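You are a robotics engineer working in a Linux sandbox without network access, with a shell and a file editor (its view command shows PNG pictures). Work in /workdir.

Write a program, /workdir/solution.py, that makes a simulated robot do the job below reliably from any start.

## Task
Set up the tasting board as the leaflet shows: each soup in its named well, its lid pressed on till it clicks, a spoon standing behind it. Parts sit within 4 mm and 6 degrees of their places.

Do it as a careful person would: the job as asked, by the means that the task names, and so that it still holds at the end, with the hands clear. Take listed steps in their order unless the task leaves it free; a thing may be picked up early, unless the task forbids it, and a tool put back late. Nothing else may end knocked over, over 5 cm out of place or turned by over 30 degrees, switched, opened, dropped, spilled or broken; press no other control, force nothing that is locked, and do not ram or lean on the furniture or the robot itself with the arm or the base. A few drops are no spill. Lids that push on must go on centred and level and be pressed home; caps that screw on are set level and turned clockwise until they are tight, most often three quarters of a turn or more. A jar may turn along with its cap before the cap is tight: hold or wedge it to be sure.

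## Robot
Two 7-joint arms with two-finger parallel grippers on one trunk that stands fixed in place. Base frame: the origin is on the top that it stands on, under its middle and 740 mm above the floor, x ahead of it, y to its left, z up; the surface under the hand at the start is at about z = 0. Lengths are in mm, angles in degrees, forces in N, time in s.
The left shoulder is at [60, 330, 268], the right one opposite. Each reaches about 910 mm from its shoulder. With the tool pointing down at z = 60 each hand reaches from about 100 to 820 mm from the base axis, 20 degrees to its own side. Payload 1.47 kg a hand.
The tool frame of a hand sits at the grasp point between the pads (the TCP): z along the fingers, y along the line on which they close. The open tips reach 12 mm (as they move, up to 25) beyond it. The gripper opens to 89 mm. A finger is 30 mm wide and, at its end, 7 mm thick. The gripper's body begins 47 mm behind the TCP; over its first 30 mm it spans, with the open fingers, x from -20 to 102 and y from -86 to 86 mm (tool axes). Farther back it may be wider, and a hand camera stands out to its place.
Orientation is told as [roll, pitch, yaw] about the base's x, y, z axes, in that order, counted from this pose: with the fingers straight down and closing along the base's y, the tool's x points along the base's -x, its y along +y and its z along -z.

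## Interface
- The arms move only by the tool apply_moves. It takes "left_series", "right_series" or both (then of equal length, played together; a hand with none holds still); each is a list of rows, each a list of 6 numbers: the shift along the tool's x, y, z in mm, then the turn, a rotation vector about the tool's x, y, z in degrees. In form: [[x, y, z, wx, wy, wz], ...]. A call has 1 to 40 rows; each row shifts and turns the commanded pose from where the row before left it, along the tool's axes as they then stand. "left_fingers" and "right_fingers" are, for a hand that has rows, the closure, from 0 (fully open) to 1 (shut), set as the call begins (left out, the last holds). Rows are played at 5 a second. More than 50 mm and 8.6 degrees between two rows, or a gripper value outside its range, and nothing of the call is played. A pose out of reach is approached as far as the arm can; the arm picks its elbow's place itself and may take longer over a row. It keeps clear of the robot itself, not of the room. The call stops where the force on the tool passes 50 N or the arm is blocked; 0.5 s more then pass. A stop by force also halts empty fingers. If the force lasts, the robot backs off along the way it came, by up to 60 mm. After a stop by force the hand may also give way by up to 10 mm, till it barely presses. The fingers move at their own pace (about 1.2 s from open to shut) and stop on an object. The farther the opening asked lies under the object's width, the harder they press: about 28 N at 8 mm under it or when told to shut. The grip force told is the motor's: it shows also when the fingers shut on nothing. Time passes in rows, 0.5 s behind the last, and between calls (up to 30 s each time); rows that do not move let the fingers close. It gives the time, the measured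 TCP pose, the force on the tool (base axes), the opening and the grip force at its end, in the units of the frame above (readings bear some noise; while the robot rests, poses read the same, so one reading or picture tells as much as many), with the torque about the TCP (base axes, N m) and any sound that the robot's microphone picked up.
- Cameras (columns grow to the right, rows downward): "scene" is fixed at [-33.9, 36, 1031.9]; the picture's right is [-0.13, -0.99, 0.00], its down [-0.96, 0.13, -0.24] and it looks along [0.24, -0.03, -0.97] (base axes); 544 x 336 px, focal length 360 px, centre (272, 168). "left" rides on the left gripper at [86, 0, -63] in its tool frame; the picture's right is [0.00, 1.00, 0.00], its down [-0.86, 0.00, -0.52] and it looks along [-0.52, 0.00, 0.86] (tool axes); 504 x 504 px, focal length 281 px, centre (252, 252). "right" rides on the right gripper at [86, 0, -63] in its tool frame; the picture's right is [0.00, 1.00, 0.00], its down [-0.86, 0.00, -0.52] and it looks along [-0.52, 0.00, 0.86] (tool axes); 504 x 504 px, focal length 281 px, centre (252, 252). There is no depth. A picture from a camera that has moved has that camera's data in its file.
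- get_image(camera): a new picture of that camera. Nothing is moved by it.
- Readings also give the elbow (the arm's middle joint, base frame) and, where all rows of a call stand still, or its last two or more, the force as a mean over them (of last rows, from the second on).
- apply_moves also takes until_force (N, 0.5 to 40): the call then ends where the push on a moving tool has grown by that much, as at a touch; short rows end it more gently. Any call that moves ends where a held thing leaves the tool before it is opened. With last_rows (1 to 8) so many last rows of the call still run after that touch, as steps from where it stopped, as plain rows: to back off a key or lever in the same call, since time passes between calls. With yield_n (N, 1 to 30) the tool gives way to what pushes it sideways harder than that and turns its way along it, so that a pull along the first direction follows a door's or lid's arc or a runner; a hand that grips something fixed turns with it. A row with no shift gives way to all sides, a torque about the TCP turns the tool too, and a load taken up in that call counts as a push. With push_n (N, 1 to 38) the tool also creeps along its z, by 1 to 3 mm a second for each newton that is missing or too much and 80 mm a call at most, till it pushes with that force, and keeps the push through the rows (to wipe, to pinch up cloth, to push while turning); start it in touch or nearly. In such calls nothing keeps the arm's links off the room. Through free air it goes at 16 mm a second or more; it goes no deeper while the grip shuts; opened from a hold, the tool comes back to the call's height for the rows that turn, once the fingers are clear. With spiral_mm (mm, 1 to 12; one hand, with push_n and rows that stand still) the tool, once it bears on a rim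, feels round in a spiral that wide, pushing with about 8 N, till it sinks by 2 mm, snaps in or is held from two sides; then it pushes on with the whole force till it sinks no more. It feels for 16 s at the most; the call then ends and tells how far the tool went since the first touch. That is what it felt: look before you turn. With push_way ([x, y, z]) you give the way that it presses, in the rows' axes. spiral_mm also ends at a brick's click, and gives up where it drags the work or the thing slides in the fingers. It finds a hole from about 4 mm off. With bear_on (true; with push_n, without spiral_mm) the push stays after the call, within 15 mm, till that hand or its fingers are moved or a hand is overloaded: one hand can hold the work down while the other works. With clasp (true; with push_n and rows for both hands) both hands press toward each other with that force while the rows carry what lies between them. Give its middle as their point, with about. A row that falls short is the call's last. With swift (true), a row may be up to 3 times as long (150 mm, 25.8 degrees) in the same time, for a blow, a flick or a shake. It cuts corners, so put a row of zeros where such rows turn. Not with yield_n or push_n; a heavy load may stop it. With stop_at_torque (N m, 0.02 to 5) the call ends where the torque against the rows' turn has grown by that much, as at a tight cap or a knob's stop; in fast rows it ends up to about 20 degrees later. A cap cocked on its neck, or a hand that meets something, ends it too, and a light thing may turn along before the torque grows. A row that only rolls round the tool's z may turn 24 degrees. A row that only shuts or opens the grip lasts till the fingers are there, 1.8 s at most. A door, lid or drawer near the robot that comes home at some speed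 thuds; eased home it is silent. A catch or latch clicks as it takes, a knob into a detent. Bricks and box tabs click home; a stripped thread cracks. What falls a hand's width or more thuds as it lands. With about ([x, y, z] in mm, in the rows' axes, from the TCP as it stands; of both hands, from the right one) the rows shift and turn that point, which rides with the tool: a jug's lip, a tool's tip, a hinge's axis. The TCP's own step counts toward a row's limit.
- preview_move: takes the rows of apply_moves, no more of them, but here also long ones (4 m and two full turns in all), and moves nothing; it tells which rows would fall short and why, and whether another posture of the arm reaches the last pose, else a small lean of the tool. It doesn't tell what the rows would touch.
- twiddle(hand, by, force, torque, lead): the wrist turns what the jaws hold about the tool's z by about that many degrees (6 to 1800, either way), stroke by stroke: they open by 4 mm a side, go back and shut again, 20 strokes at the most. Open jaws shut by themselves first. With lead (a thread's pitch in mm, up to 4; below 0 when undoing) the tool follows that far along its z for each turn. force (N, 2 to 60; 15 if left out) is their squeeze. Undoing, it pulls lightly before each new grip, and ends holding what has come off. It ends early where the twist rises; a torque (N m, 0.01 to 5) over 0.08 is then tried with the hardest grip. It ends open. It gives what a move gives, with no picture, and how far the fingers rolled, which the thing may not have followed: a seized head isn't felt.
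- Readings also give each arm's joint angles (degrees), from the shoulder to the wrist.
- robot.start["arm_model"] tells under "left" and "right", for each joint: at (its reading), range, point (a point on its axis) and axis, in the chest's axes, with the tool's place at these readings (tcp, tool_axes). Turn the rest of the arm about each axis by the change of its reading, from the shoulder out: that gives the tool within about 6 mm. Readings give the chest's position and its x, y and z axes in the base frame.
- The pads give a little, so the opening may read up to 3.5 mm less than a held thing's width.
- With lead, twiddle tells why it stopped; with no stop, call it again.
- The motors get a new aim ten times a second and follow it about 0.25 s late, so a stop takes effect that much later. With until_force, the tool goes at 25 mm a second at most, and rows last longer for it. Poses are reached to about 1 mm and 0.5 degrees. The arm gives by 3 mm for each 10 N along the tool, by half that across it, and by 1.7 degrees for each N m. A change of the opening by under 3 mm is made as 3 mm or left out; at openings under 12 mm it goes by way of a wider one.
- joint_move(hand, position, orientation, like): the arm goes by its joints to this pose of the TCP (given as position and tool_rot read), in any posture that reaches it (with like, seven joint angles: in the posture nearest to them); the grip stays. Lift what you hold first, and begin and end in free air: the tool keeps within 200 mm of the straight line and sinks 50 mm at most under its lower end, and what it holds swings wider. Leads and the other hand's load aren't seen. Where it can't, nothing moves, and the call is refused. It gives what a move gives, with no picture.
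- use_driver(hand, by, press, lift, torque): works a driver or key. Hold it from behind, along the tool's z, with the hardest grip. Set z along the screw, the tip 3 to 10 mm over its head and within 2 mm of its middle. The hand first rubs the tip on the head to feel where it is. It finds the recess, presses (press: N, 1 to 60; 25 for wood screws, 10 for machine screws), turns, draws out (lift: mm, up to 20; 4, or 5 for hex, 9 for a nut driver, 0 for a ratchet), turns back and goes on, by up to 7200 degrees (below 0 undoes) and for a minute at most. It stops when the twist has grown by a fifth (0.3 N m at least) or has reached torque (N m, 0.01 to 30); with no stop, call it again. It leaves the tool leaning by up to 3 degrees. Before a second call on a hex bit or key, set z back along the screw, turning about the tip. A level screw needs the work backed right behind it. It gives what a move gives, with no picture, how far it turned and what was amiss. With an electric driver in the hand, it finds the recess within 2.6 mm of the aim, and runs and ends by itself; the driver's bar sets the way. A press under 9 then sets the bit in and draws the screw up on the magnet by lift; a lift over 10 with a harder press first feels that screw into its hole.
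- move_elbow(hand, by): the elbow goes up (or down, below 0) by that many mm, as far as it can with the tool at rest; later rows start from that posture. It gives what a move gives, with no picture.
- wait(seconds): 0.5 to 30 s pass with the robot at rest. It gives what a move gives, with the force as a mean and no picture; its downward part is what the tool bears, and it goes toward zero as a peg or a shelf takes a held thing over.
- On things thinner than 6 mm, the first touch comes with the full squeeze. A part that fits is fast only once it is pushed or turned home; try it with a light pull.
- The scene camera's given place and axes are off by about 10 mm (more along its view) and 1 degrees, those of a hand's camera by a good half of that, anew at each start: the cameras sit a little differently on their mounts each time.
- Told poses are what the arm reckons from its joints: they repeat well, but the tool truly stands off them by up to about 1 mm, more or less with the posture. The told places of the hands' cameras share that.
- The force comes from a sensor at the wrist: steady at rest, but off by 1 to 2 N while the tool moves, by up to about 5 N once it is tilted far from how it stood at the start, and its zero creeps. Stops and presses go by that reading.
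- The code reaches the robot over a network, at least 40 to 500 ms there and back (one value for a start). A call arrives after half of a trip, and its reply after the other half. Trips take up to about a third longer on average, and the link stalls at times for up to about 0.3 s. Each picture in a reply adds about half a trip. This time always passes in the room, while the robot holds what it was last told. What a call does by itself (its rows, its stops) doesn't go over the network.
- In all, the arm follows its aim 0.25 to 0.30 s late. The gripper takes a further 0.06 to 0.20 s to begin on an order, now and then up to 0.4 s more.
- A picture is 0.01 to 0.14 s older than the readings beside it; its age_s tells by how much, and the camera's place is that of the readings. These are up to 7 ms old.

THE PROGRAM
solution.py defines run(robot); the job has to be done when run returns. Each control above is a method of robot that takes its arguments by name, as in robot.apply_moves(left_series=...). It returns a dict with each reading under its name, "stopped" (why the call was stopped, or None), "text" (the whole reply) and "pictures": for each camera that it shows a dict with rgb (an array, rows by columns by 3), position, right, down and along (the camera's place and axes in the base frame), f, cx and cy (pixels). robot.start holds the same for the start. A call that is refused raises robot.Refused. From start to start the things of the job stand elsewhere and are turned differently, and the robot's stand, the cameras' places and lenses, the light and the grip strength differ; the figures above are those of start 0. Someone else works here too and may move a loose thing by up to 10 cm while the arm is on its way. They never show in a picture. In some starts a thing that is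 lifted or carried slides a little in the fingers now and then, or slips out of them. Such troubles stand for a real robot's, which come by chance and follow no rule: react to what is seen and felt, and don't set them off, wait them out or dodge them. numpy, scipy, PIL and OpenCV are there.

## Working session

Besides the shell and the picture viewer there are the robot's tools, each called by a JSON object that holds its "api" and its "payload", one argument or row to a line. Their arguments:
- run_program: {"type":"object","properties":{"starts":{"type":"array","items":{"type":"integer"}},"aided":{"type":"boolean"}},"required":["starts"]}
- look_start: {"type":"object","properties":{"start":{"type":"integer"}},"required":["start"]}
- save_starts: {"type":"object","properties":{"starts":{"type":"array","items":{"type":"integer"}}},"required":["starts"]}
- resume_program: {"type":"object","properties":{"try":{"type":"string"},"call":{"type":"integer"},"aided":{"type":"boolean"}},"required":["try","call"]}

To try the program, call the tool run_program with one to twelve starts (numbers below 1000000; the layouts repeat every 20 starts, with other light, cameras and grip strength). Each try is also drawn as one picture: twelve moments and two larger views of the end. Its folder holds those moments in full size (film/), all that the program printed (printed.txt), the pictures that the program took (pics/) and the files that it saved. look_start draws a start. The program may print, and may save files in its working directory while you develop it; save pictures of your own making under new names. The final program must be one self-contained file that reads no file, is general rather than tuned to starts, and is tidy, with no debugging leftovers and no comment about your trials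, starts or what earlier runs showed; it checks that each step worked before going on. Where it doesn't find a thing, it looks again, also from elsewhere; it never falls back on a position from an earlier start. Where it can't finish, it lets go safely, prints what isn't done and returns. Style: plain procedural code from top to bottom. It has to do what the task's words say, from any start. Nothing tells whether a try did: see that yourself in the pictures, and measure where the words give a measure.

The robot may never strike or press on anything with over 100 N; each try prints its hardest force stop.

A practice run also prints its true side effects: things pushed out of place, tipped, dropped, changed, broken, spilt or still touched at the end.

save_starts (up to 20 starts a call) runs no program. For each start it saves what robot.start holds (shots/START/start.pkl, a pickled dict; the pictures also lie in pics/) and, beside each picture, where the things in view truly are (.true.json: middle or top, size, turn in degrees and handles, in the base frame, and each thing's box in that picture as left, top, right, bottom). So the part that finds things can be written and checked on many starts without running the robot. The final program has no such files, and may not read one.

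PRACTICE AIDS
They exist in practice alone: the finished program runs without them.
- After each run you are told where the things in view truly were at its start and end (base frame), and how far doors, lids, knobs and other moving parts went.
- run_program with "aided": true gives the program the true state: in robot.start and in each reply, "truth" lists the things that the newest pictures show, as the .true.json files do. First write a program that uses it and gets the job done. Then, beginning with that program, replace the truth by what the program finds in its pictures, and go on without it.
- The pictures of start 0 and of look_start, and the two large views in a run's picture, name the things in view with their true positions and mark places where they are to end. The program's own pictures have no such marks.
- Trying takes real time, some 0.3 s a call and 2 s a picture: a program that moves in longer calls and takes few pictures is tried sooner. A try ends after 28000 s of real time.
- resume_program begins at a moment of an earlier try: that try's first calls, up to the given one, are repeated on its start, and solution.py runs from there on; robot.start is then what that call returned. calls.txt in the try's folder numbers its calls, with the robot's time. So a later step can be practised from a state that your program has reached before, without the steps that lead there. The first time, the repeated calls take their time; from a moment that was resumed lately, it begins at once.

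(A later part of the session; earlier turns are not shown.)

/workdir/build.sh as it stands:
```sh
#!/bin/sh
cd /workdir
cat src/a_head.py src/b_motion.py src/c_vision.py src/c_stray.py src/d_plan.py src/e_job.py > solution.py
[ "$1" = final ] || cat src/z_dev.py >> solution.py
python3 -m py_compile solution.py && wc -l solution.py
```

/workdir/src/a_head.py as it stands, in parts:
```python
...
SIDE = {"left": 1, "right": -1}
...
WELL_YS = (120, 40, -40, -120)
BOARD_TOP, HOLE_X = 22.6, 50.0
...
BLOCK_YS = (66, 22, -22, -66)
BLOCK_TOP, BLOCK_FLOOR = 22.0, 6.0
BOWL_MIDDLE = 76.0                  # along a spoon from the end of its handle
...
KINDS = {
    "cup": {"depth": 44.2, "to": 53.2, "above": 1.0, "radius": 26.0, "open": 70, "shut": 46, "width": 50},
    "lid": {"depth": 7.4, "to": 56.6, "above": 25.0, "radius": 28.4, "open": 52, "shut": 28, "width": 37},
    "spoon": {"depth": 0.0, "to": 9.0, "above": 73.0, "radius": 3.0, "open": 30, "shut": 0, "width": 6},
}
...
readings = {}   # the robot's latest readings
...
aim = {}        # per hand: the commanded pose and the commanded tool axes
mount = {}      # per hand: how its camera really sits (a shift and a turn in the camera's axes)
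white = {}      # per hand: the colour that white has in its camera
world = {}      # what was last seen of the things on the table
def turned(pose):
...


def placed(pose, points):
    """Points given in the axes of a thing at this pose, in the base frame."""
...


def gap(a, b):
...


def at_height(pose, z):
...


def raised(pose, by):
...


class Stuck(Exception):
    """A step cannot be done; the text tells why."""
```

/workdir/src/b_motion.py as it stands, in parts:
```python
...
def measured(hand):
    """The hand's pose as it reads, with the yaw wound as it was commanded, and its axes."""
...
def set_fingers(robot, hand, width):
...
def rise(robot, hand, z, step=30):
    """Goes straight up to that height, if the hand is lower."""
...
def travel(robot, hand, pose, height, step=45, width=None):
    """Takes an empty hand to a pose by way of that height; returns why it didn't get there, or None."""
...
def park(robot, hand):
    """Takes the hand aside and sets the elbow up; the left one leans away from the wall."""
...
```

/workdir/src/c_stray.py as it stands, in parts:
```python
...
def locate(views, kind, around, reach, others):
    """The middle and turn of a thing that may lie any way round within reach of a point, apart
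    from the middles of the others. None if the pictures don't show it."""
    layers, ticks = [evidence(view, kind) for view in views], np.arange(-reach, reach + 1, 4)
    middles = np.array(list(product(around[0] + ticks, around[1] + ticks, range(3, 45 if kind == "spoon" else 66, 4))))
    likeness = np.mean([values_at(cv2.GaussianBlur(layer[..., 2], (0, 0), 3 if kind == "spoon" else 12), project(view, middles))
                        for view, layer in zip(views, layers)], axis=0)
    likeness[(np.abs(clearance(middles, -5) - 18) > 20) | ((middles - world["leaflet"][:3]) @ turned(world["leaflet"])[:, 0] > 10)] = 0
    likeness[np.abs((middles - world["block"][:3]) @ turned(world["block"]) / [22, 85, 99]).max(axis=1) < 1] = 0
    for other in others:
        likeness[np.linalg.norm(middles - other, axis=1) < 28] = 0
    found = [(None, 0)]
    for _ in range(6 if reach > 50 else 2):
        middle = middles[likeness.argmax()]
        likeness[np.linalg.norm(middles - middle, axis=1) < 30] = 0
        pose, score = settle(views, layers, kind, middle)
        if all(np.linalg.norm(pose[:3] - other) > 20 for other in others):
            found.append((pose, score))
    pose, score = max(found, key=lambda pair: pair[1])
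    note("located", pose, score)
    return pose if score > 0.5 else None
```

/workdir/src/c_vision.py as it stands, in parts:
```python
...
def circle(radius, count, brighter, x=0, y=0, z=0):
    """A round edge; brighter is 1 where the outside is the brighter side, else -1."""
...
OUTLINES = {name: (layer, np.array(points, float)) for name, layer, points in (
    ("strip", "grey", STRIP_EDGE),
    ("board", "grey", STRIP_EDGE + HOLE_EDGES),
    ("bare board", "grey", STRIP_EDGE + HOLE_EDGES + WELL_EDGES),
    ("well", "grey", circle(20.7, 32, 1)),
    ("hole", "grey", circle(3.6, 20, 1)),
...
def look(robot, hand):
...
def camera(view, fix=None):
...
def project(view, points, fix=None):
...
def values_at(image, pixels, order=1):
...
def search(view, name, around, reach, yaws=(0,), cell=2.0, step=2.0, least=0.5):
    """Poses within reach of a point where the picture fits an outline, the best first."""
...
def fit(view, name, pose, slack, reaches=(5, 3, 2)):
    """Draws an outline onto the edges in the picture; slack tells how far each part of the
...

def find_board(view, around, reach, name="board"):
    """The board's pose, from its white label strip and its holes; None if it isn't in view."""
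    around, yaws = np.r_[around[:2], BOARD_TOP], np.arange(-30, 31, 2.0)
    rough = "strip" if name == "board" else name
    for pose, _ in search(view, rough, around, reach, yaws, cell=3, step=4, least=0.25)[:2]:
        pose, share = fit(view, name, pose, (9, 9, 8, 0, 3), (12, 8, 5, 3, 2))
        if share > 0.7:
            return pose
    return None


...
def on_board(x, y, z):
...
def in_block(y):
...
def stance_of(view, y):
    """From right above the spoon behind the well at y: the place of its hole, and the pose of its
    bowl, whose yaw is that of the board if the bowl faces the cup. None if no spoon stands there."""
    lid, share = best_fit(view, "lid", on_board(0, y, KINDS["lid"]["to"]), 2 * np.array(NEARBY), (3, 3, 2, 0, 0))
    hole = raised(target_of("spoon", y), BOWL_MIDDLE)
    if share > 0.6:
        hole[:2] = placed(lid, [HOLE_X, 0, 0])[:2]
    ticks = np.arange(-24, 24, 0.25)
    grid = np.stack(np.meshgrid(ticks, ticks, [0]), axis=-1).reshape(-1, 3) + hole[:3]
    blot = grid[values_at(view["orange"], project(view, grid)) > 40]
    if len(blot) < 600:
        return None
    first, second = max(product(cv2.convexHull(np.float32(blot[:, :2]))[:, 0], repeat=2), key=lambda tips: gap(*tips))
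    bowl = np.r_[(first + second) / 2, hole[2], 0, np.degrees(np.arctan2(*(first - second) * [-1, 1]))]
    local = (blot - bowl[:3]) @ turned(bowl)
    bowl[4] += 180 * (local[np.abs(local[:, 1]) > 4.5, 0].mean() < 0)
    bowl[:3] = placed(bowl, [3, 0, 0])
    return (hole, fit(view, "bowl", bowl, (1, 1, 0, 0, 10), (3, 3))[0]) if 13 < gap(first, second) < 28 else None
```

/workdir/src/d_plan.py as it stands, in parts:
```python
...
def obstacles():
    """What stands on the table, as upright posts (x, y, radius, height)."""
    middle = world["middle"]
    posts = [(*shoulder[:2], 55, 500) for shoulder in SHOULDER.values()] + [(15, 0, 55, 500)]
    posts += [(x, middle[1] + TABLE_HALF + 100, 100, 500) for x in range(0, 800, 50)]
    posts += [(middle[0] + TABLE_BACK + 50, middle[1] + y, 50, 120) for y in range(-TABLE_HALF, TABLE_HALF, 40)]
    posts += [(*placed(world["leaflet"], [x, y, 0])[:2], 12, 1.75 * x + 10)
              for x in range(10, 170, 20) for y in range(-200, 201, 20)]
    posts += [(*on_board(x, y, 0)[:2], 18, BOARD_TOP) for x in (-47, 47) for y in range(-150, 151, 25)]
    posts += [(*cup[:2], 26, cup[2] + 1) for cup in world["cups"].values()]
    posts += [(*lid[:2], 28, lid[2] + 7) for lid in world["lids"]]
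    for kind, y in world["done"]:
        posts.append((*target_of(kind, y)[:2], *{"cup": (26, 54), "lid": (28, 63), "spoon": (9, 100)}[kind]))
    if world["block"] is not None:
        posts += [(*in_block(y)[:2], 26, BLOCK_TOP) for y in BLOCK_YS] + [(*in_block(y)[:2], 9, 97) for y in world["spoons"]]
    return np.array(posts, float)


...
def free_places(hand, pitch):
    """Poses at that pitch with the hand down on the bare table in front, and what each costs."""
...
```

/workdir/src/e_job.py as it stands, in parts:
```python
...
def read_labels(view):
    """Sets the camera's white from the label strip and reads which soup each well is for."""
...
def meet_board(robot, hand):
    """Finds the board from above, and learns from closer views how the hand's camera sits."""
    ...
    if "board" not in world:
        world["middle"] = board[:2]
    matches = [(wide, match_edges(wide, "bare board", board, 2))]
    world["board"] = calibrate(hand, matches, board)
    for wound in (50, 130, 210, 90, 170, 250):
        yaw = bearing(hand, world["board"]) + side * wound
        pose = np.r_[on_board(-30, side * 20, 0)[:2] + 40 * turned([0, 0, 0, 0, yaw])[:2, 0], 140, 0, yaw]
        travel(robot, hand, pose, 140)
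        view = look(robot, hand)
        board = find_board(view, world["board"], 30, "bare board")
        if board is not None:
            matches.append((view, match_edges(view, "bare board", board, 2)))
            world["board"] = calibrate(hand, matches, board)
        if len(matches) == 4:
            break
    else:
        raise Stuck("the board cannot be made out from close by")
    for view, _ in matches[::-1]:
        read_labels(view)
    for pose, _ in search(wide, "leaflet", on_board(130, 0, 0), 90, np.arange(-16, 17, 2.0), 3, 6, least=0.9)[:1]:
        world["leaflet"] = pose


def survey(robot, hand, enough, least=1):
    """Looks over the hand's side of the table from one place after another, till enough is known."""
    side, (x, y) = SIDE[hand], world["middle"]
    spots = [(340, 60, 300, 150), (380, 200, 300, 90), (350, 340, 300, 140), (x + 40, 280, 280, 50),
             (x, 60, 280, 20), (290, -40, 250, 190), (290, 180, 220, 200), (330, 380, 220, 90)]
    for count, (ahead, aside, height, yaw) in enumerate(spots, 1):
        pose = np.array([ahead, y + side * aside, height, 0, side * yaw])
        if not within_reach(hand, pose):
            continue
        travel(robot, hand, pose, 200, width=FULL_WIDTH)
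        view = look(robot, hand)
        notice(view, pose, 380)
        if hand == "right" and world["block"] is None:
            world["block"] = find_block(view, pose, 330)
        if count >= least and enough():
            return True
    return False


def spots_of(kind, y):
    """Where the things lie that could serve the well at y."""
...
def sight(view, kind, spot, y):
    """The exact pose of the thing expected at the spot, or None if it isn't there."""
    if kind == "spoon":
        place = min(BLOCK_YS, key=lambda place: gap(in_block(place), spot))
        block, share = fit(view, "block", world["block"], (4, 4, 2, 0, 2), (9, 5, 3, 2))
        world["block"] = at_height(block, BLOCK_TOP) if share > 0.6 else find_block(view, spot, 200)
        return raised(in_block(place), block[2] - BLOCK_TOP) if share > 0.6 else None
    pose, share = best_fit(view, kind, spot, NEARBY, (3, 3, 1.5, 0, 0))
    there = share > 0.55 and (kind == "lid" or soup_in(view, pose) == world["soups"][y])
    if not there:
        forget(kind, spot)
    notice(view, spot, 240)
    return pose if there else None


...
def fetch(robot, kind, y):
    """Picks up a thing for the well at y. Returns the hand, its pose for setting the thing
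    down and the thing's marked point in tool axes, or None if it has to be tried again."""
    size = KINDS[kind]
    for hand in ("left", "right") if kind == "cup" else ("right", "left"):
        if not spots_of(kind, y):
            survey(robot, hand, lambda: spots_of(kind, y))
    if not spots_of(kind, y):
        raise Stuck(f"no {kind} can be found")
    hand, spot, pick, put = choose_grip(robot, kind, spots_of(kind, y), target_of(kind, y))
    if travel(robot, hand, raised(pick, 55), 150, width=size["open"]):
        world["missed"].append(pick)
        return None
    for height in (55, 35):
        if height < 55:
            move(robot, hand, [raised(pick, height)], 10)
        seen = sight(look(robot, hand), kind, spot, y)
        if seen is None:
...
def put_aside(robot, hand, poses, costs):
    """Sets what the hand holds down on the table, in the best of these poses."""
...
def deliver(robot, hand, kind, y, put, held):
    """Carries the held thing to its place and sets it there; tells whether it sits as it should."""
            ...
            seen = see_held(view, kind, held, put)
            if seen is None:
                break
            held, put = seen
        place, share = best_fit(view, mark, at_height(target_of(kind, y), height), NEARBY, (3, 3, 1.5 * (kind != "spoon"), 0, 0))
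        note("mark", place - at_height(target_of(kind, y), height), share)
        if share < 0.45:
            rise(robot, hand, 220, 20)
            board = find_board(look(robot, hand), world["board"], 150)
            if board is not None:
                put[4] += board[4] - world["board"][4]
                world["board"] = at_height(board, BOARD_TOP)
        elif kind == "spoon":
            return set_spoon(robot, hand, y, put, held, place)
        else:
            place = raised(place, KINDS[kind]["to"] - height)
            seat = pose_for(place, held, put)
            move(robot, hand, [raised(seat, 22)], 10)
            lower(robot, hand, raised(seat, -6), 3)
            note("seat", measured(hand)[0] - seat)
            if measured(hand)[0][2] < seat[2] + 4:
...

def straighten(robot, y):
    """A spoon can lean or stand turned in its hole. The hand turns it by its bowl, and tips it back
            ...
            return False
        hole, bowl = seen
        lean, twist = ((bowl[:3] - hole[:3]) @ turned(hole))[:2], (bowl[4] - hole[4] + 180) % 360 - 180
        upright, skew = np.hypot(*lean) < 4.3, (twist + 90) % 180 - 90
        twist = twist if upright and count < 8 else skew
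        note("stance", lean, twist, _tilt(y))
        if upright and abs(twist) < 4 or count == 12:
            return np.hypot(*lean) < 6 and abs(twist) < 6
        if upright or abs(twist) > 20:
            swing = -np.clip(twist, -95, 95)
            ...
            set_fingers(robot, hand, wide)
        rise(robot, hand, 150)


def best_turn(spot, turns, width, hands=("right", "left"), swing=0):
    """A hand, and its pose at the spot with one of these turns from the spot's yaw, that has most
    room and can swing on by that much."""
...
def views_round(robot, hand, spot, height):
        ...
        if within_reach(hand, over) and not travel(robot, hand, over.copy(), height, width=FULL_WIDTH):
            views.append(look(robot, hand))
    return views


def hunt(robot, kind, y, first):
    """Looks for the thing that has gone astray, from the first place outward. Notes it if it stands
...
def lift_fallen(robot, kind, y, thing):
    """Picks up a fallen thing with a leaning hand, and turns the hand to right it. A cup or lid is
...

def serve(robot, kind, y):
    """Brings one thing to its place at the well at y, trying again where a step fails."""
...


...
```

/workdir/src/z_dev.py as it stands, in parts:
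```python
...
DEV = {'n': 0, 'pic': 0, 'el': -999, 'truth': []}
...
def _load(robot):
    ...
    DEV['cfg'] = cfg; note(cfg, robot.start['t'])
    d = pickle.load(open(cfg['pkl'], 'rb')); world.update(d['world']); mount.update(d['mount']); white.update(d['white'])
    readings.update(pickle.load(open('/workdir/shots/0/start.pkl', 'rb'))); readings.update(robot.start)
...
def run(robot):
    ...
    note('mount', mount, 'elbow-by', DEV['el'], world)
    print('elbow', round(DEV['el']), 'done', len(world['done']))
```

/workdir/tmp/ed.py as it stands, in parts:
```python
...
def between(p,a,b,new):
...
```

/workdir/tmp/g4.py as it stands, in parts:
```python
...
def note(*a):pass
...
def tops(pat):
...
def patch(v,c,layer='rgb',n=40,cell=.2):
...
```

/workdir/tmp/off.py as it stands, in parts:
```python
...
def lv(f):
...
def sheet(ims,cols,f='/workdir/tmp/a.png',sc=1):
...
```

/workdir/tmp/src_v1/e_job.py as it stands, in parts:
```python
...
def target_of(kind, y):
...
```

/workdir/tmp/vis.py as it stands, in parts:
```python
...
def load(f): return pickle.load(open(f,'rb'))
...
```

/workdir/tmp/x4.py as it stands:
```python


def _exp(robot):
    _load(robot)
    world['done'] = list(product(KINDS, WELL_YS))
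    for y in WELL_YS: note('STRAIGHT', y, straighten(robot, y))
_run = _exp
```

{"api": "resume_program", "payload": {
  "try": "027_start15",
  "call": 505,
  "aided": true
}}

```text
start 15: the program ran to its end; ended at 1101 s after 169 calls; force stops 0; side effects: none; picture: runs/029_start15/film.png
truly, at the start (base frame, mm): tomato soup sample middle [207.0, 201.0, 23.0], turned 150.0 degrees; split pea soup sample middle [391.0, 155.0, 23.0], turned 166.0 degrees; corn soup sample middle [382.0, 270.0, 23.0], turned -105.0 degrees; black bean soup sample middle [176.0, -48.0, 23.0], turned 65.0 degrees; tasting spoon middle [459.0, -330.0, 52.0], turned -93.0 degrees; tasting spoon middle [457.0, -374.0, 52.0], turned -93.0 degrees; tasting spoon middle [455.0, -418.0, 52.0], turned -93.0 degrees; tasting spoon middle [453.0, -462.0, 52.0], turned -93.0 degrees; dome lid middle [184.0, -271.0, 9.0], turned 69.0 degrees; dome lid middle [270.0, -270.0, 9.0], turned 94.0 degrees; dome lid middle [353.0, -302.0, 9.0], turned 92.0 degrees; dome lid middle [315.0, -429.0, 9.0], turned 111.0 degrees; spoon block middle [456.0, -396.0, 11.0], turned -93.0 degrees; leaflet middle [619.0, -55.0, 133.0], turned -94.0 degrees; spoon carton middle [677.0, -478.0, 58.0], turned -89.0 degrees; spoon carton middle [677.0, -418.0, 58.0], turned -91.0 degrees
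truly, at the end (base frame, mm): tomato soup sample middle [361.0, 64.0, 32.0], turned 150.0 degrees; split pea soup sample middle [361.0, -16.0, 32.0], turned 166.0 degrees; corn soup sample middle [360.0, -96.0, 32.0], turned -105.0 degrees; black bean soup sample middle [360.0, -176.0, 32.0], turned 63.0 degrees; tasting spoon middle [409.0, -176.0, 55.0], turned -90.0 degrees; tasting spoon middle [410.0, -97.0, 55.0], turned -89.0 degrees; dome lid middle [360.0, -176.0, 57.0], turned 114.0 degrees; dome lid middle [360.0, -96.0, 57.0], turned 138.0 degrees; dome lid middle [361.0, -16.0, 57.0], turned 77.0 degrees; dome lid middle [361.0, 64.0, 57.0], turned 110.0 degrees; spoon block middle [456.0, -396.0, 11.0], turned -93.0 degrees; tasting board middle [361.0, -56.0, 12.0], turned -90.0 degrees; leaflet middle [619.0, -55.0, 133.0], turned -94.0 degrees; spoon carton middle [683.0, -358.0, 58.0], turned -88.0 degrees; spoon carton middle [677.0, -418.0, 58.0], turned -91.0 degrees; spoon carton middle [677.0, -478.0, 58.0], turned -89.0 degrees
elbow 334 done 12
```

```bash
cd /workdir && grep -E "stance|STRAIGHT|Trace|Error" runs/029_start15/log.txt
```

```text
   # stance [-6.1  5.1] 36.82 ['T9 Y-3[-5.0, 3.0]']
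   # stance [-1.5  5.5] 10.99 ['T6 Y-8[-1.0, 3.0]']
   # stance [-0.4 -1. ] -7.87 ['T0 Y-8[-1.0, -1.0]']
   # stance [ 5.  -0.8] -0.12 ['T7 Y0[4.0, -2.0]']
   # stance [-0.3 -1. ] 0.61 ['T0 Y0[-1.0, -1.0]']
   # STRAIGHT 120 True
   # stance [-3.4 -8.8] -42.63 ['T8 Y-45[-4.0, -5.0]']
   # stance [ 0.8 -7.5] -7.44 ['T7 Y-6[-1.0, -5.0]']
   # stance [0.5 2.7] -5.57 ['T2 Y-7[-1.0, 1.0]']
   # stance [-0.1  4.4] -0.64 ['T3 Y-1[-1.0, 2.0]']
   # stance [-4.5  4.7] -2.52 ['T5 Y-1[-3.0, 2.0]']
   # stance [-0.2  4.5] -0.9 ['T4 Y-1[-1.0, 2.0]']
   # stance [ 4.9 -0.3] -2.68 ['T3 Y0[2.0, -1.0]']
   # stance [-5.1  6.2] 28.04 ['T8 Y-1[-4.0, 4.0]']
   # stance [-1.7  6.2] 6.87 ['T7 Y-4[-1.0, 4.0]']
   # stance [ 1.9 -1.1] -2.78 ['T1 Y-4[0.0, -1.0]']
   # STRAIGHT 40 True
   # stance [-5.2 -6.7] 43.57 ['T9 Y225[-5.0, -5.0]']
   # stance [-0.1 -3.3] -178.7 ['T2 Y182[-1.0, -3.0]']
   # stance [4.3 0.4] -82.77 ['T3 Y-83[1.0, 0.0]']
   # stance [-2.   5.3] 15.49 ['T7 Y1[-2.0, 4.0]']
   # stance [ 0.5 -1.2] 0.4 ['T0 Y1[-1.0, -1.0]']
   # STRAIGHT -40 True
   # stance [0.3 0.1] -0.67 ['T0 Y0[-2.0, 0.0]']
   # STRAIGHT -120 True
```

```bash
cd /workdir && cat tmp/g4.py | head -40; cat tmp/off.py
```

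```text
from off import *
def note(*a):pass
def _tilt(y):return 0
def tops(pat):
    for f in sorted(glob.glob(pat+'/*.pkl'),key=lambda f:(f.split('/')[-2],int(f.split('/')[-1][1:-4]))):
        d=pickle.load(open(f,'rb'))
        if d['tag'] and d['tag'][0]=='straighten':
            v=lv(f);y=d['tag'][1];c=on_board(HOLE_X,y,0)
            T=[t for t in v['truth'] if t['name']=='tasting spoon' and gap(t['centre'],c)<25]
            if T: yield f,v,y,T[0]
def patch(v,c,layer='rgb',n=40,cell=.2):
    t=np.arange(-n/2,n/2,cell);g=np.stack(np.meshgrid(t,t,[0],indexing='ij'),-1)[:,:,0]+np.r_[c[:2],85]
    return cv2.remap(v[layer],project(v,g).astype(np.float32),None,cv2.INTER_CUBIC)
if __name__=='__main__':
    ims=[]
    for f,v,y,t in list(tops('/workdir/runs/028_*'))[:12]:
        im=np.ascontiguousarray(np.clip(patch(v,t['centre'])*1.3,0,255).astype(np.uint8)[...,::-1]);cv2.putText(im,'T%d Y%d'%(t['tilt'],t['yaw']+90),(3,14),0,.5,(0,255,255),1);ims.append(im)
    sheet(ims,6)
import pickle,glob,time,numpy as np,cv2
np.set_printoptions(precision=2,suppress=True,linewidth=170)
for f in ('a_head','b_motion','c_vision','d_plan'): exec(compile(open(f'/workdir/src/{f}.py').read(),f,'exec'))
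for _h in SIDE: mount[_h]=np.zeros(6);white[_h]=np.ones(3)*220
def lv(f):
    d=pickle.load(open(f,'rb'));h='left' if f.split('/')[-1][0]=='l' else 'right'
    readings.update(d['r']);mount.update(d.get('mount',{}));white.update(d.get('white',{}));world.update(d.get('world',{}));v=make_view(h,d['pic']);v['truth']=d.get('truth');return v
def truth(run):
    T={}
    for f in glob.glob(run+'/*.pkl'):
        for t in pickle.load(open(f,'rb'))['truth'] or []: T[(t['name'],tuple(t['centre']))]=t
    return list(T.values())
RUNS=[r for r in sorted(glob.glob('/workdir/runs/009_*')) if not r.endswith('25')]+['/workdir/runs/008_start15']
def draw(v,items,f=None):
    im=v['rgb'].copy();im[v['free']==0]=im[v['free']==0]*.6+[60,0,60];im=np.ascontiguousarray(im.astype(np.uint8)[...,::-1])
    for name,pose in items:
        for p in project(v,placed(pose,OUTLINES[name][1][:,:3])): cv2.circle(im,(int(round(p[0])),int(round(p[1]))),1,(0,255,255),-1)
    return im[::-1,::-1]
def sheet(ims,cols,f='/workdir/tmp/a.png',sc=1):
    ims=[cv2.resize(i,None,fx=sc,fy=sc,interpolation=cv2.INTER_AREA) for i in ims]
    while len(ims)%cols: ims.append(ims[0]*0)
    cv2.imwrite(f,np.vstack([np.hstack(ims[r:r+cols]) for r in range(0,len(ims),cols)]))
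```

```bash
cd /workdir/tmp && cat > g6.py <<'EOF'
from g4 import *
ims=[]
for f,v,y,t in list(tops('/workdir/runs/029_*'))[:21]:
    hole,bowl=stance_of(v,y)
    n=44;cell=.2
    im=np.ascontiguousarray(np.clip(patch(v,hole,n=n)*1.3,0,255).astype(np.uint8)[...,::-1])
    for p in placed(bowl,OUTLINES['bowl'][1][:,:3]):
        q=(p[:2]-hole[:2]+n/2)/cell;cv2.circle(im,(int(q[1]),int(q[0])),1,(0,255,255),-1)
    cv2.drawMarker(im,(int(n/2/cell),)*2,(255,255,255),0,8)
    cv2.putText(im,'T%d Y%d'%(t['tilt'],t['yaw']+90),(3,14),0,.5,(0,255,255),1);ims.append(im)
    print(camera(v)[0]-hole[:3])
sheet(ims,7)
EOF
python3 g6.py | head -5
```

```text
[  5.47   2.74 130.37]
[  4.96   2.5  130.67]
[  5.82   3.23 130.97]
[  6.31   2.39 131.07]
[  6.32   2.62 130.67]
```

View /workdir/tmp/a.png

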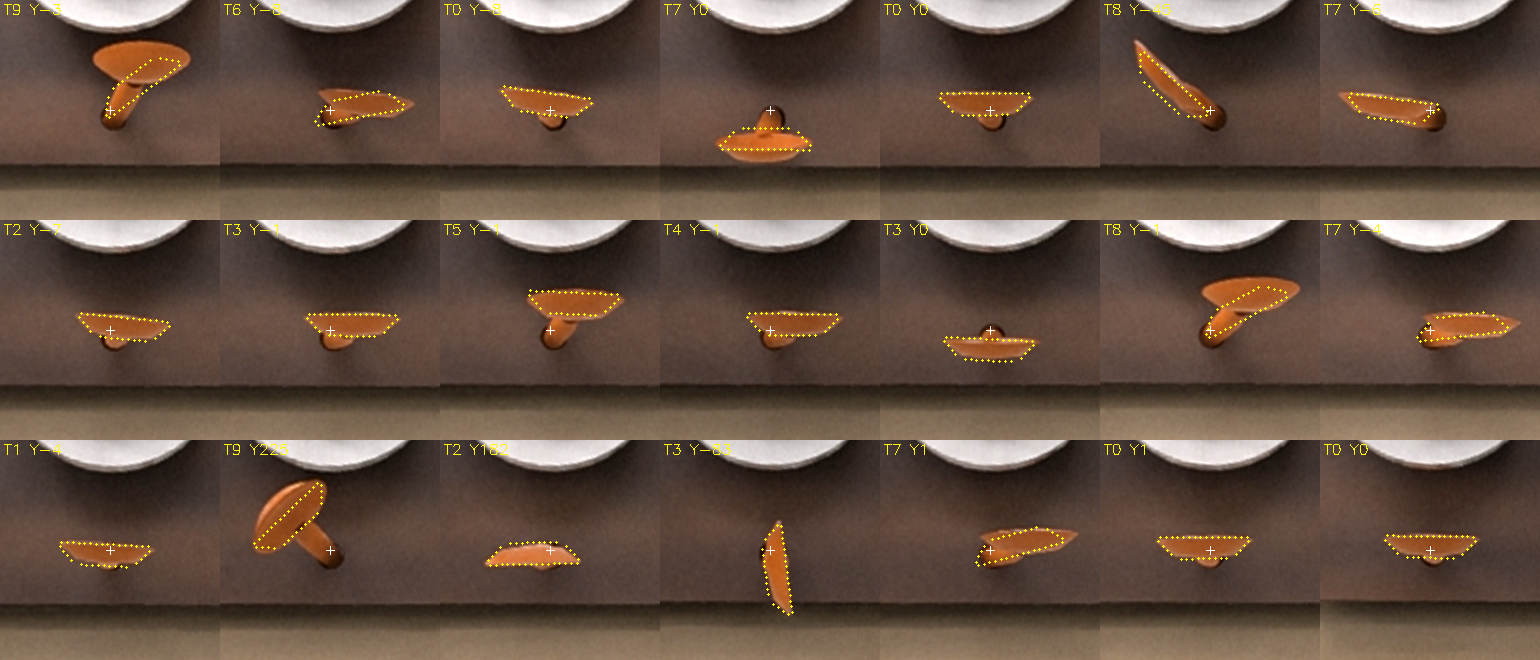

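```bash
cd /workdir/tmp && cat > g7.py <<'EOF'
from g4 import *
R=[]
for f,v,y,t in list(tops('/workdir/runs/02[89]_*')):
    s=stance_of(v,y)
    if s is None: continue
    hole,bowl=s
    ticks = np.arange(-24, 24, 0.25)
    grid = np.stack(np.meshgrid(ticks, ticks, [0]), axis=-1).reshape(-1, 3) + hole[:3]
    blot = grid[values_at(v["orange"], project(v, grid)) > 40]
    c=np.median(blot,0)[:2]-hole[:2]; m=blot.mean(0)[:2]-hole[:2]
    R.append((t['tilt'],t['yaw']+90,*c,np.hypot(*c),*m,np.hypot(*m),np.hypot(*(m+[.7,0])),gap(bowl,hole),len(blot)/16))
for r in sorted(R): print(np.round(r,1).tolist())
EOF
python3 g7.py
```

```text
[0.0, -8.0, -1.5, -0.5, 1.6, -1.2, -0.7, 1.4, 0.9, 1.1, 65.3]
[0.0, 0.0, -1.2, -0.8, 1.5, -1.0, -1.0, 1.4, 1.0, 1.0, 62.6]
[0.0, 0.0, -1.2, 0.2, 1.3, -1.1, 0.2, 1.1, 0.5, 0.3, 44.6]
[0.0, 0.0, -1.2, 0.2, 1.3, -0.9, 0.1, 0.9, 0.2, 0.5, 65.1]
[0.0, 1.0, -0.8, -0.9, 1.2, -0.6, -1.2, 1.3, 1.2, 1.3, 54.4]
[1.0, -4.0, 0.4, -0.8, 0.8, 0.4, -0.9, 1.0, 1.5, 2.2, 45.5]
[2.0, -7.0, -0.8, 1.5, 1.7, -0.6, 2.0, 2.1, 2.0, 2.7, 56.5]
[2.0, -3.0, 1.8, 1.0, 2.0, 1.7, 1.1, 2.0, 2.6, 3.8, 44.1]
[2.0, 182.0, 1.5, -3.8, 4.0, 1.4, -4.0, 4.3, 4.5, 3.3, 44.1]
[3.0, -83.0, 3.2, 1.5, 3.6, 3.4, 1.3, 3.7, 4.3, 4.3, 59.6]
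[3.0, -1.0, -1.0, 2.8, 2.9, -0.6, 3.5, 3.5, 3.5, 4.4, 67.9]
[3.0, 0.0, 3.0, 0.0, 3.0, 2.9, 0.1, 2.9, 3.6, 4.9, 49.1]
[3.0, 180.0, 0.2, 2.2, 2.3, 0.3, 2.7, 2.7, 2.9, 3.5, 56.3]
[4.0, -1.0, -1.2, 3.0, 3.2, -0.9, 3.8, 3.9, 3.8, 4.5, 65.7]
[5.0, -1.0, -4.8, 3.0, 5.6, -4.1, 3.8, 5.6, 5.1, 6.5, 106.8]
[5.0, 183.0, 1.5, -5.5, 5.7, 1.4, -5.8, 6.0, 6.2, 4.9, 49.2]
[6.0, -8.0, -1.0, 4.5, 4.6, -0.8, 5.3, 5.4, 5.3, 5.7, 74.5]
[7.0, -8.0, -0.2, -5.8, 5.8, -0.2, -6.4, 6.4, 6.4, 7.1, 67.8]
[7.0, -6.0, -0.2, -5.8, 5.8, -0.2, -6.5, 6.5, 6.5, 7.6, 67.4]
[7.0, -4.0, -0.5, 5.0, 5.0, -0.4, 5.8, 5.8, 5.8, 6.5, 77.8]
[7.0, -3.0, 1.8, 5.5, 5.8, 1.9, 6.0, 6.3, 6.5, 7.3, 54.8]
[7.0, -2.0, -9.5, 0.8, 9.5, -8.4, 1.0, 8.4, 7.7, 13.2, 156.9]
[7.0, 0.0, 6.2, -1.0, 6.3, 6.0, -1.1, 6.2, 6.8, 5.0, 96.2]
[7.0, 1.0, -1.2, 4.5, 4.7, -1.1, 5.5, 5.6, 5.5, 5.7, 76.1]
[7.0, 184.0, 8.2, 2.0, 8.5, 7.7, 2.6, 8.1, 8.8, 8.8, 124.8]
[8.0, -45.0, -3.5, -5.8, 6.7, -4.0, -6.1, 7.3, 7.0, 9.4, 69.7]
[8.0, -45.0, -3.5, -5.5, 6.5, -3.9, -6.1, 7.3, 6.9, 7.8, 72.8]
[8.0, -1.0, -6.5, 5.2, 8.4, -5.7, 6.1, 8.3, 7.9, 8.1, 137.5]
[9.0, -3.0, -9.0, 4.0, 9.8, -8.0, 4.9, 9.4, 8.8, 7.9, 165.8]
[9.0, -3.0, -9.0, 4.0, 9.8, -8.0, 4.9, 9.4, 8.8, 8.4, 165.6]
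[9.0, 225.0, -5.5, -6.8, 8.7, -5.9, -7.0, 9.2, 8.7, 8.4, 158.8]
[9.0, 225.0, -5.2, -6.8, 8.6, -5.5, -7.0, 8.9, 8.5, 8.7, 161.2]
```

```bash
cd /workdir && cat > tmp/e2.py <<'EOF'
import sys; sys.path.insert(0,'tmp'); from ed import *
sub('c_vision.py','''    bowl[:3] = placed(bowl, [3, 0, 0])
    return (hole, fit(view, "bowl", bowl, (1, 1, 0, 0, 10), (3, 3))[0]) if 13 < gap(first, second) < 28 else None''','''    bowl[:3] = placed(bowl, [3, 0, 0])
    return hole, np.r_[blot.mean(axis=0), fit(view, "bowl", bowl, (1, 1, 0, 0, 10), (3, 3))[0][3:]]''')
sub('c_vision.py','if len(blot) < 600:','if len(blot) < 400:')
sub('e_job.py','''upright, skew = np.hypot(*lean) < 4.3, (twist + 90) % 180 - 90''','''upright, skew = np.hypot(*lean) < (3.6 if count < 4 else 4.3), (twist + 90) % 180 - 90''')
sub('e_job.py','''return np.hypot(*lean) < 6 and abs(twist) < 6
        if upright or abs(twist) > 20:''','''return np.hypot(*lean) < 5 and abs(twist) < 6
        if upright or abs(twist) > 20 and count % 2:''')
EOF
python3 tmp/e2.py && ./build.sh
```

```text
1394 solution.py
```

```bash
cd /workdir && cat > tmp/e3.py <<'EOF'
import sys; sys.path.insert(0,'tmp'); from ed import *
sub('e_job.py','if upright or abs(twist) > 20 and count % 2:','if upright or abs(twist) > 20:')
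sub('e_job.py','''    for pose, _ in search(wide, "leaflet", on_board(130, 0, 0), 90, np.arange(-16, 17, 2.0), 3, 6, least=0.9)[:1]:
        world["leaflet"] = pose
''','''    world.setdefault("leaflet", on_board(120, 0, 0))
    for pose, _ in search(wide, "leaflet", world["leaflet"], 90, np.arange(-16, 17, 2.0), 3, 6, least=0.9)[:1]:
        world["leaflet"] = pose
''')
sub('e_job.py','''    size = KINDS[kind]
    for hand in ("left", "right") if kind == "cup" else ("right", "left"):
        if not spots_of(kind, y):
            survey(robot, hand, lambda: spots_of(kind, y))
    if not spots_of(kind, y):
        raise Stuck(f"no {kind} can be found")
    hand, spot''','''    size = KINDS[kind]
    hand, spot''')
sub('e_job.py','''        return raised(in_block(place), block[2] - BLOCK_TOP) if share > 0.6 else None
''','''        if share <= 0.6:
            return None
        if spoon_in(view, at_height(in_block(place), block[2])):
            return raised(in_block(place), block[2] - BLOCK_TOP)
        world["spoons"].remove(place)
        return None
''')
sub('e_job.py','''            view = look(robot, hand)
            return values_at(view["orange"], project(view, hole[:3] + np.outer(range(4, 16, 2), [0, 0, 1]))).mean() > 15
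''','''            return spoon_in(look(robot, hand), hole)
''')
sub('c_vision.py','''def find_board(view''','''def spoon_in(view, hole):
    """Whether a spoon's handle rises from the hole."""
    points = np.array(list(product((-2, 0, 2), (-2, 0, 2), range(4, 16, 2)))) + hole[:3]
    note("spoon_in", values_at(view["orange"], project(view, points)).mean())
    return values_at(view["orange"], project(view, points)).mean() > 8


def find_board(view''')
sub('c_stray.py','''    likeness[np.abs((middles - world["block"][:3]) @ turned(world["block"]) / [22, 85, 99]).max(axis=1) < 1] = 0
''','''    if world["block"] is not None:
        likeness[np.abs((middles - world["block"][:3]) @ turned(world["block"]) / [22, 85, 99]).max(axis=1) < 1] = 0
''')
sub('e_job.py','''        if hand == "right" and world["block"] is None:''','''        if world["block"] is None and (hand == "right" or count > least):''')
EOF
python3 tmp/e3.py; grep -n "leaflet" runs/016_*/log.txt | sed "s/.*'middle'/middle/" | sed "s/'cups'.*'board'/board/; s/'soups'.*'leaflet'/leaflet/" | cut -c1-220
cd tmp; cat > h1.py <<'EOF'
from off import *
import off
vals=[]
off.note=lambda *a:vals.append(a[1])
for run in sorted(glob.glob('/workdir/runs/01[56]_*')):
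    out=[]
    for f in sorted(glob.glob(run+'/*.pkl'),key=lambda f:int(f.split('/')[-1][1:-4])):
        d=pickle.load(open(f,'rb'))
        if d['tag'] and d['tag'][:2]==('fetch','spoon'):
            v=lv(f);block,share=fit(v,'block',world['block'],(4,4,2,0,2),(9,5,3,2));world['block']=block
            p=readings[v['hand']+'_position'];pl=min(BLOCK_YS,key=lambda y:gap(in_block(y),p))
            spoon_in(v,at_height(in_block(pl),block[2]));a=vals[-1]
            e=[y for y in BLOCK_YS if y not in world['spoons']]
            b=[]
            for y in e:
                if abs(y-pl)<50: spoon_in(v,at_height(in_block(y),block[2]));b.append(round(vals[-1]))
            out.append((round(a),b))
        elif d['tag'] and d['tag'][0]=='set_spoon':
            v=lv(f);spoon_in(v,at_height(target_of('spoon',d['tag'][2]),BOARD_TOP));out.append('s%d'%vals[-1])
    print(run[-10:],out)
EOF
python3 h1.py
```

```text
middle: array([313.3, -13.1]), board: array([317.5,  -7.1,  22.6,   0. ,  -0. ]), leaflet: array([456.5,  16.8,   0. ,   0. ,  -6. ])}
middle: array([367.4,  -5.5]), board: array([368.4,  -7.3,  22.6,   0. ,   0.4]), leaflet: array([504.4,  20.6,   0. ,   0. ,   2. ])}
middle: array([424.9, 187.1]), board: array([417. , 191.8,  22.6,   0. ,   0. ]), leaflet: array([559. , 179.8,   0. ,   0. ,   6. ])}
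middle: array([367.4, -56. ]), board: array([368.3, -57.5,  22.6,   0. ,  -0.1]), leaflet: array([525.3, -51.7,   0. ,   0. ,  -4. ])}
middle: array([364.4,  -4.1]), board: array([367.6,  -7.4,  22.6,   0. ,  -0.6]), leaflet: array([503.6, -11.8,   0. ,   0. ,  -2. ])}
middle: array([422.7,  97.7]), board: array([418.1,  90.4,  22.6,   0. ,   0.2]), leaflet: array([584.1,  93.7,   0. ,   0. ,  -4. ])}
15_start10 [(18, []), (26, []), 's0', 's57', (14, [0]), (20, [0]), 's0', 's51', (16, [0]), (21, [0]), 's0', 's29', (18, [0]), (26, [0]), 's0', 's41']
15_start13 [(29, []), (43, []), 's2', 's77', (15, []), (20, []), 's1', 's35', (8, [0]), (12, [0]), 's0', 's32', (11, [0, 30]), (15, [0, 24]), 's9', 's0', 's26']
15_start17 [(11, []), (14, []), 's0', 's0', 's61', (9, [0]), (13, [0]), 's0', 's52', (9, [0]), (14, [0]), 's0', 's40', (9, [0]), (15, [0]), 's0', 's61']
015_start3 [(12, []), (20, []), 's0', 's64', (13, [0]), (19, [0]), 's0', 's54', (17, [0]), (20, [0]), 's0', 's49', (15, [0]), (19, [0]), 's0', 's0', 's48']
015_start6 [(21, []), (25, []), 's0', 's56', (13, [0]), (20, [0]), 's0', 's64', (15, [0]), (22, [0]), 's0', 's71', (15, [0]), (20, [0]), 's0', 's69']
015_start9 [(10, []), (16, []), 's0', 's45', (8, [0]), (12, [0]), 's0', 's55', (8, [0]), (13, [0]), 's0', 's0', 's47', (10, [0]), (17, [0]), 's0', 's46']
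016_start0 [(13, []), (18, []), 's0', 's55', (10, [0]), (16, [0]), 's0', 's51', (9, [0]), (12, [0]), 's0', 's51', (10, [0]), (15, [0]), 's0', 's41']
16_start10 [(21, []), (26, []), 's0', 's63', (16, [0]), (23, [0]), 's0', 's54', (17, [0]), (24, [0]), 's0', 's47', (17, [0]), (26, [0]), 's0', 's45']
16_start13 [(37, []), (44, []), (15, []), (21, []), 's0', 's34', (7, [0]), (11, [0]), 's0', 's42', (10, [0, 37]), (13, [0, 30]), 's0', 's47']
16_start15 [(10, []), (13, []), 's0', 's53', (9, [0]), (12, [0]), 's0', 's56', (7, [0]), (13, [0]), 's0', 's60', (7, [0]), (14, [0]), 's0', 's67']
16_start17 [(10, []), (16, []), 's0', 's62', (11, [0]), (14, [0]), 's0', 's50', (9, [0]), (16, [0]), 's0', 's56', (7, [0]), (13, [0]), 's0', 's28']
016_start6 [(22, []), (25, []), 's0', 's73', (14, [0]), (20, [0]), 's0', 's56', (14, [0]), (20, [0]), 's0', 's67', (15, [0]), (20, [0]), 's0', 's66']
```

```bash
cd /workdir && cat > tmp/e4.py <<'EOF'
import sys; sys.path.insert(0,'tmp'); from ed import *
sub('c_vision.py','''    note("spoon_in", values_at(view["orange"], project(view, points)).mean())
    return values_at(view["orange"], project(view, points)).mean() > 8''','''    return values_at(view["orange"], project(view, points)).mean() > 2.5''')
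sub('e_job.py','''            views.append(look(robot, hand))
    return views
''','''            views.append(look(robot, hand))
            follow_board(views[-1], 40)
    return views
''')
sub('e_job.py','''def survey(robot''','''def follow_board(view, reach):
    """Notes where the board now is, if the view shows that it has been moved."""
    board = find_board(view, world["board"], reach)
    if board is not None and (gap(board, world["board"]) > 3 or abs(board[4] - world["board"][4]) > 1.2):
        note("BOARD", board - world["board"])
        world["board"] = at_height(board, BOARD_TOP)


def survey(robot''')
sub('e_job.py','''            board = find_board(look(robot, hand), world["board"], 150)
            if board is not None:
                put[4] += board[4] - world["board"][4]
                world["board"] = at_height(board, BOARD_TOP)
''','''            before = world["board"]
            follow_board(look(robot, hand), 150)
            put[4] += world["board"][4] - before[4]
''')
between('e_job.py','def serve(robot, kind, y):',None,'''# ---------------------------------------------------------------- the job

def serve(robot, kind, y):
    """Brings one thing to its place at the well at y, trying again where a step fails."""
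    fallen = None
    for _ in range(12):
        for hand in ("left", "right") if kind == "cup" else ("right", "left"):
            if fallen is None and not spots_of(kind, y) and (kind != "spoon" or world["block"] is None):
                survey(robot, hand, lambda: spots_of(kind, y))
        if fallen is None and not spots_of(kind, y):
            fallen = hunt(robot, kind, y, target_of(kind, y))
        fetched = fetch(robot, kind, y) if fallen is None else lift_fallen(robot, kind, y, fallen)
        if fetched is None:
            continue
        hand, put, held = fetched
        if put is not None and deliver(robot, hand, kind, y, put, held):
            return
        last = aim[hand][0]
        set_fingers(robot, hand, max(readings[hand + "_gripper_width"], KINDS[kind]["open"]))
        rise(robot, hand, 180)
        fallen = hunt(robot, kind, y, last)
        if fallen is not None and fallen[3] < 25 and kind == "spoon" and gap(fallen, target_of(kind, y)) < 12:
            return
    raise Stuck(f"the {kind} would not go into its place")


def let_go(robot):
    """Sets down whatever a hand still holds, and takes both hands clear."""
    for hand in SIDE:
        if readings[hand + "_gripper_force"] > 8 and readings[hand + "_gripper_width"] > 2:
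            put_aside(robot, hand, *free_places(hand, aim[hand][0][3]))
        park(robot, hand)


def attempt(robot, step, kind, y):
    """Takes a step for the well at y; tells whether it worked, and else notes why not."""
    try:
        step(robot, kind, y)
    except (Stuck, robot.Refused) as why:
        note("STUCK", why)
        world["faults"][kind, y] = str(why)
        let_go(robot)
        return False
    world["faults"].pop((kind, y), None)
    return True


def run(robot):
    readings.update(robot.start)
    world.update(middle=np.array([370.0, 0]), cups={}, lids=[], block=None, spoons=list(BLOCK_YS), done=[], missed=[], faults={})
    for hand in SIDE:
        aim[hand], mount[hand], white[hand] = measured(hand), np.zeros(6), np.full(3, 220.0)
    try:
        meet_board(robot, "right")
        survey(robot, "right", lambda: len(world["lids"]) >= 4 and world["block"] is not None, least=2)
        meet_board(robot, "left")
        survey(robot, "left", lambda: len(world["cups"]) >= 4, least=2)
    except (Stuck, robot.Refused) as why:
        print("Nothing is done:", why)
        return let_go(robot)
    for kind, _, y in product(KINDS, range(2), WELL_YS):
        if (kind, y) not in world["done"] and ("cup", y) not in world["faults"].keys() - {(kind, y)}:
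            if attempt(robot, serve, kind, y):
                world["done"].append((kind, y))
    for y in WELL_YS:
        if ("spoon", y) in world["done"]:
            attempt(robot, straighten, "spoon", y)
    let_go(robot)
    for kind, y in product(KINDS, WELL_YS):
        if (kind, y) in world["faults"] or (kind, y) not in world["done"]:
            print(f"Not done: the {kind} for the {world['soups'][y]} well:", world["faults"].get((kind, y), "its cup is missing"))
''')
between('e_job.py','def straighten(robot, y):','        hole, bowl = seen','''def straighten(robot, kind, y):
    """A spoon can lean or stand turned in its hole. The hand turns it by its bowl, and tips it back
    upright with fingers that close round the bowl without gripping. One that is gone is set anew."""
    top = raised(target_of(kind, y), BOWL_MIDDLE + 10)
    hand, across = best_turn(top, (90, 270), 36)
    axis = 0
    for count in range(14):
        travel(robot, hand, np.r_[placed(across, [80, 0, 0])[:2], 150, 0, across[4]], 150, width=36)
        seen = stance_of(look(robot, hand), y)
        if seen is None:
            world["done"].remove((kind, y))
            serve(robot, kind, y)
            world["done"].append((kind, y))
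            continue
''')
sub('e_job.py','''        if upright and abs(twist) < 4 or count == 12:
            return np.hypot(*lean) < 5 and abs(twist) < 6
''','''        if upright and abs(twist) < 4:
            return
''')
sub('e_job.py','''        rise(robot, hand, 150)


def best_turn''','''        rise(robot, hand, 150)
    raise Stuck("it may still lean or stand turned")


def best_turn''')
sub('e_job.py','''        if len(matches) == 4:
            break
    else:
        raise Stuck("the board cannot be made out from close by")
    for view, _ in matches[::-1]:
        read_labels(view)
''','''        if len(matches) >= 4:
            for view, _ in matches[::-1]:
                read_labels(view)
            if "soups" in world:
                break
    else:
        raise Stuck("the board and its labels cannot be made out from close by")
''')
sub('z_dev.py',"world.update(d['world']);","world.update(d['world']); world.setdefault('faults', {});")
sub('z_dev.py',"print('elbow', round(DEV['el']), 'done', len(world['done']))","print('elbow', round(DEV['el']), 'done', len(world['done']), world['faults'])")
EOF
python3 tmp/e4.py && ./build.sh; sed -i "s/note('STRAIGHT', y, straighten(robot, y))/note('STRAIGHT', y, attempt(robot, straighten, 'spoon', y))/" tmp/x3.py tmp/x4.py; cat tmp/nt.sh; cat tmp/resume.json | tr '}' '\n' | cut -c1-150; grep -c . runs/016_start15/log.txt; grep gripper_force -r runs/016_start15/calls.txt | head -2
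```

```text
1445 solution.py
#!/bin/sh
# notes of a run, one line per serve
awk '/^== (serve|straighten)/{printf "\n%s:", substr($0,4)} /# (choose_grip|sight|mount)/{ if ($0 ~ /None/) printf " UNSEEN"; next} /^   # /{printf " |%s", substr($0,5)} /PREVIEW/{printf " PV"} /stopped|out of reach|Traceback|Error/{ if ($0 !~ /left the tool/ || $0 ~ /thud/) {n=split($0,a," t "); printf " !!%s", substr(a[n],1,110)} else printf " (left)"} /heard/{ if ($0 ~ /snap/) printf " SNAP"; else printf " HEARD"}' $1/log.txt | sed 's/np.float64//g; s/array//g; s/  */ /g; s/\[ /[/g; s/ 0\. 0\. *\]/]/g' | cut -c1-${2:-420}
echo
[{"pkl": "/workdir/runs/016_start6/r107.pkl", "t": 192.2, "kind": "lid", "seed": 2
, {"pkl": "/workdir/runs/016_start17/r104.pkl", "t": 147.5, "kind": "lid", "seed": 3
, {"pkl": "/workdir/runs/016_start15/l034.pkl", "t": 59.1, "kind": "cup", "seed": 4
, {"pkl": "/workdir/runs/016_start0/l031.pkl", "t": 49.4, "kind": "cup", "seed": 5
, {"pkl": "/workdir/runs/016_start10/r210.pkl", "t": 328.5, "kind": "spoon", "seed": 6
, {"pkl": "/workdir/runs/016_start15/r207.pkl", "t": 307.7, "kind": "spoon", "seed": 7
, {"pkl": "/workdir/runs/016_start10/r109.pkl", "t": 171.2, "kind": "lid", "seed": 1
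, {"pkl": "/workdir/runs/027_start15/r303.pkl", "t": 812.0, "kind": "spoon"
]
435
```

```bash
cd /workdir && cat > tmp/e5.py <<'EOF'
import sys; sys.path.insert(0,'tmp'); from ed import *
sub('e_job.py','''        if fallen is not None and fallen[3] < 25 and kind == "spoon" and gap(fallen, target_of(kind, y)) < 12:
            return
''','')
sub('e_job.py','''        fetched = fetch(''','''        if fallen is not None and kind == "spoon" and fallen[3] < 25 and gap(fallen, target_of(kind, y)) < 12:
            return
        fetched = fetch(''')
EOF
python3 tmp/e5.py && ./build.sh && rm -rf src_v3 && cp -r src src_v3
```

```text
1445 solution.py
```

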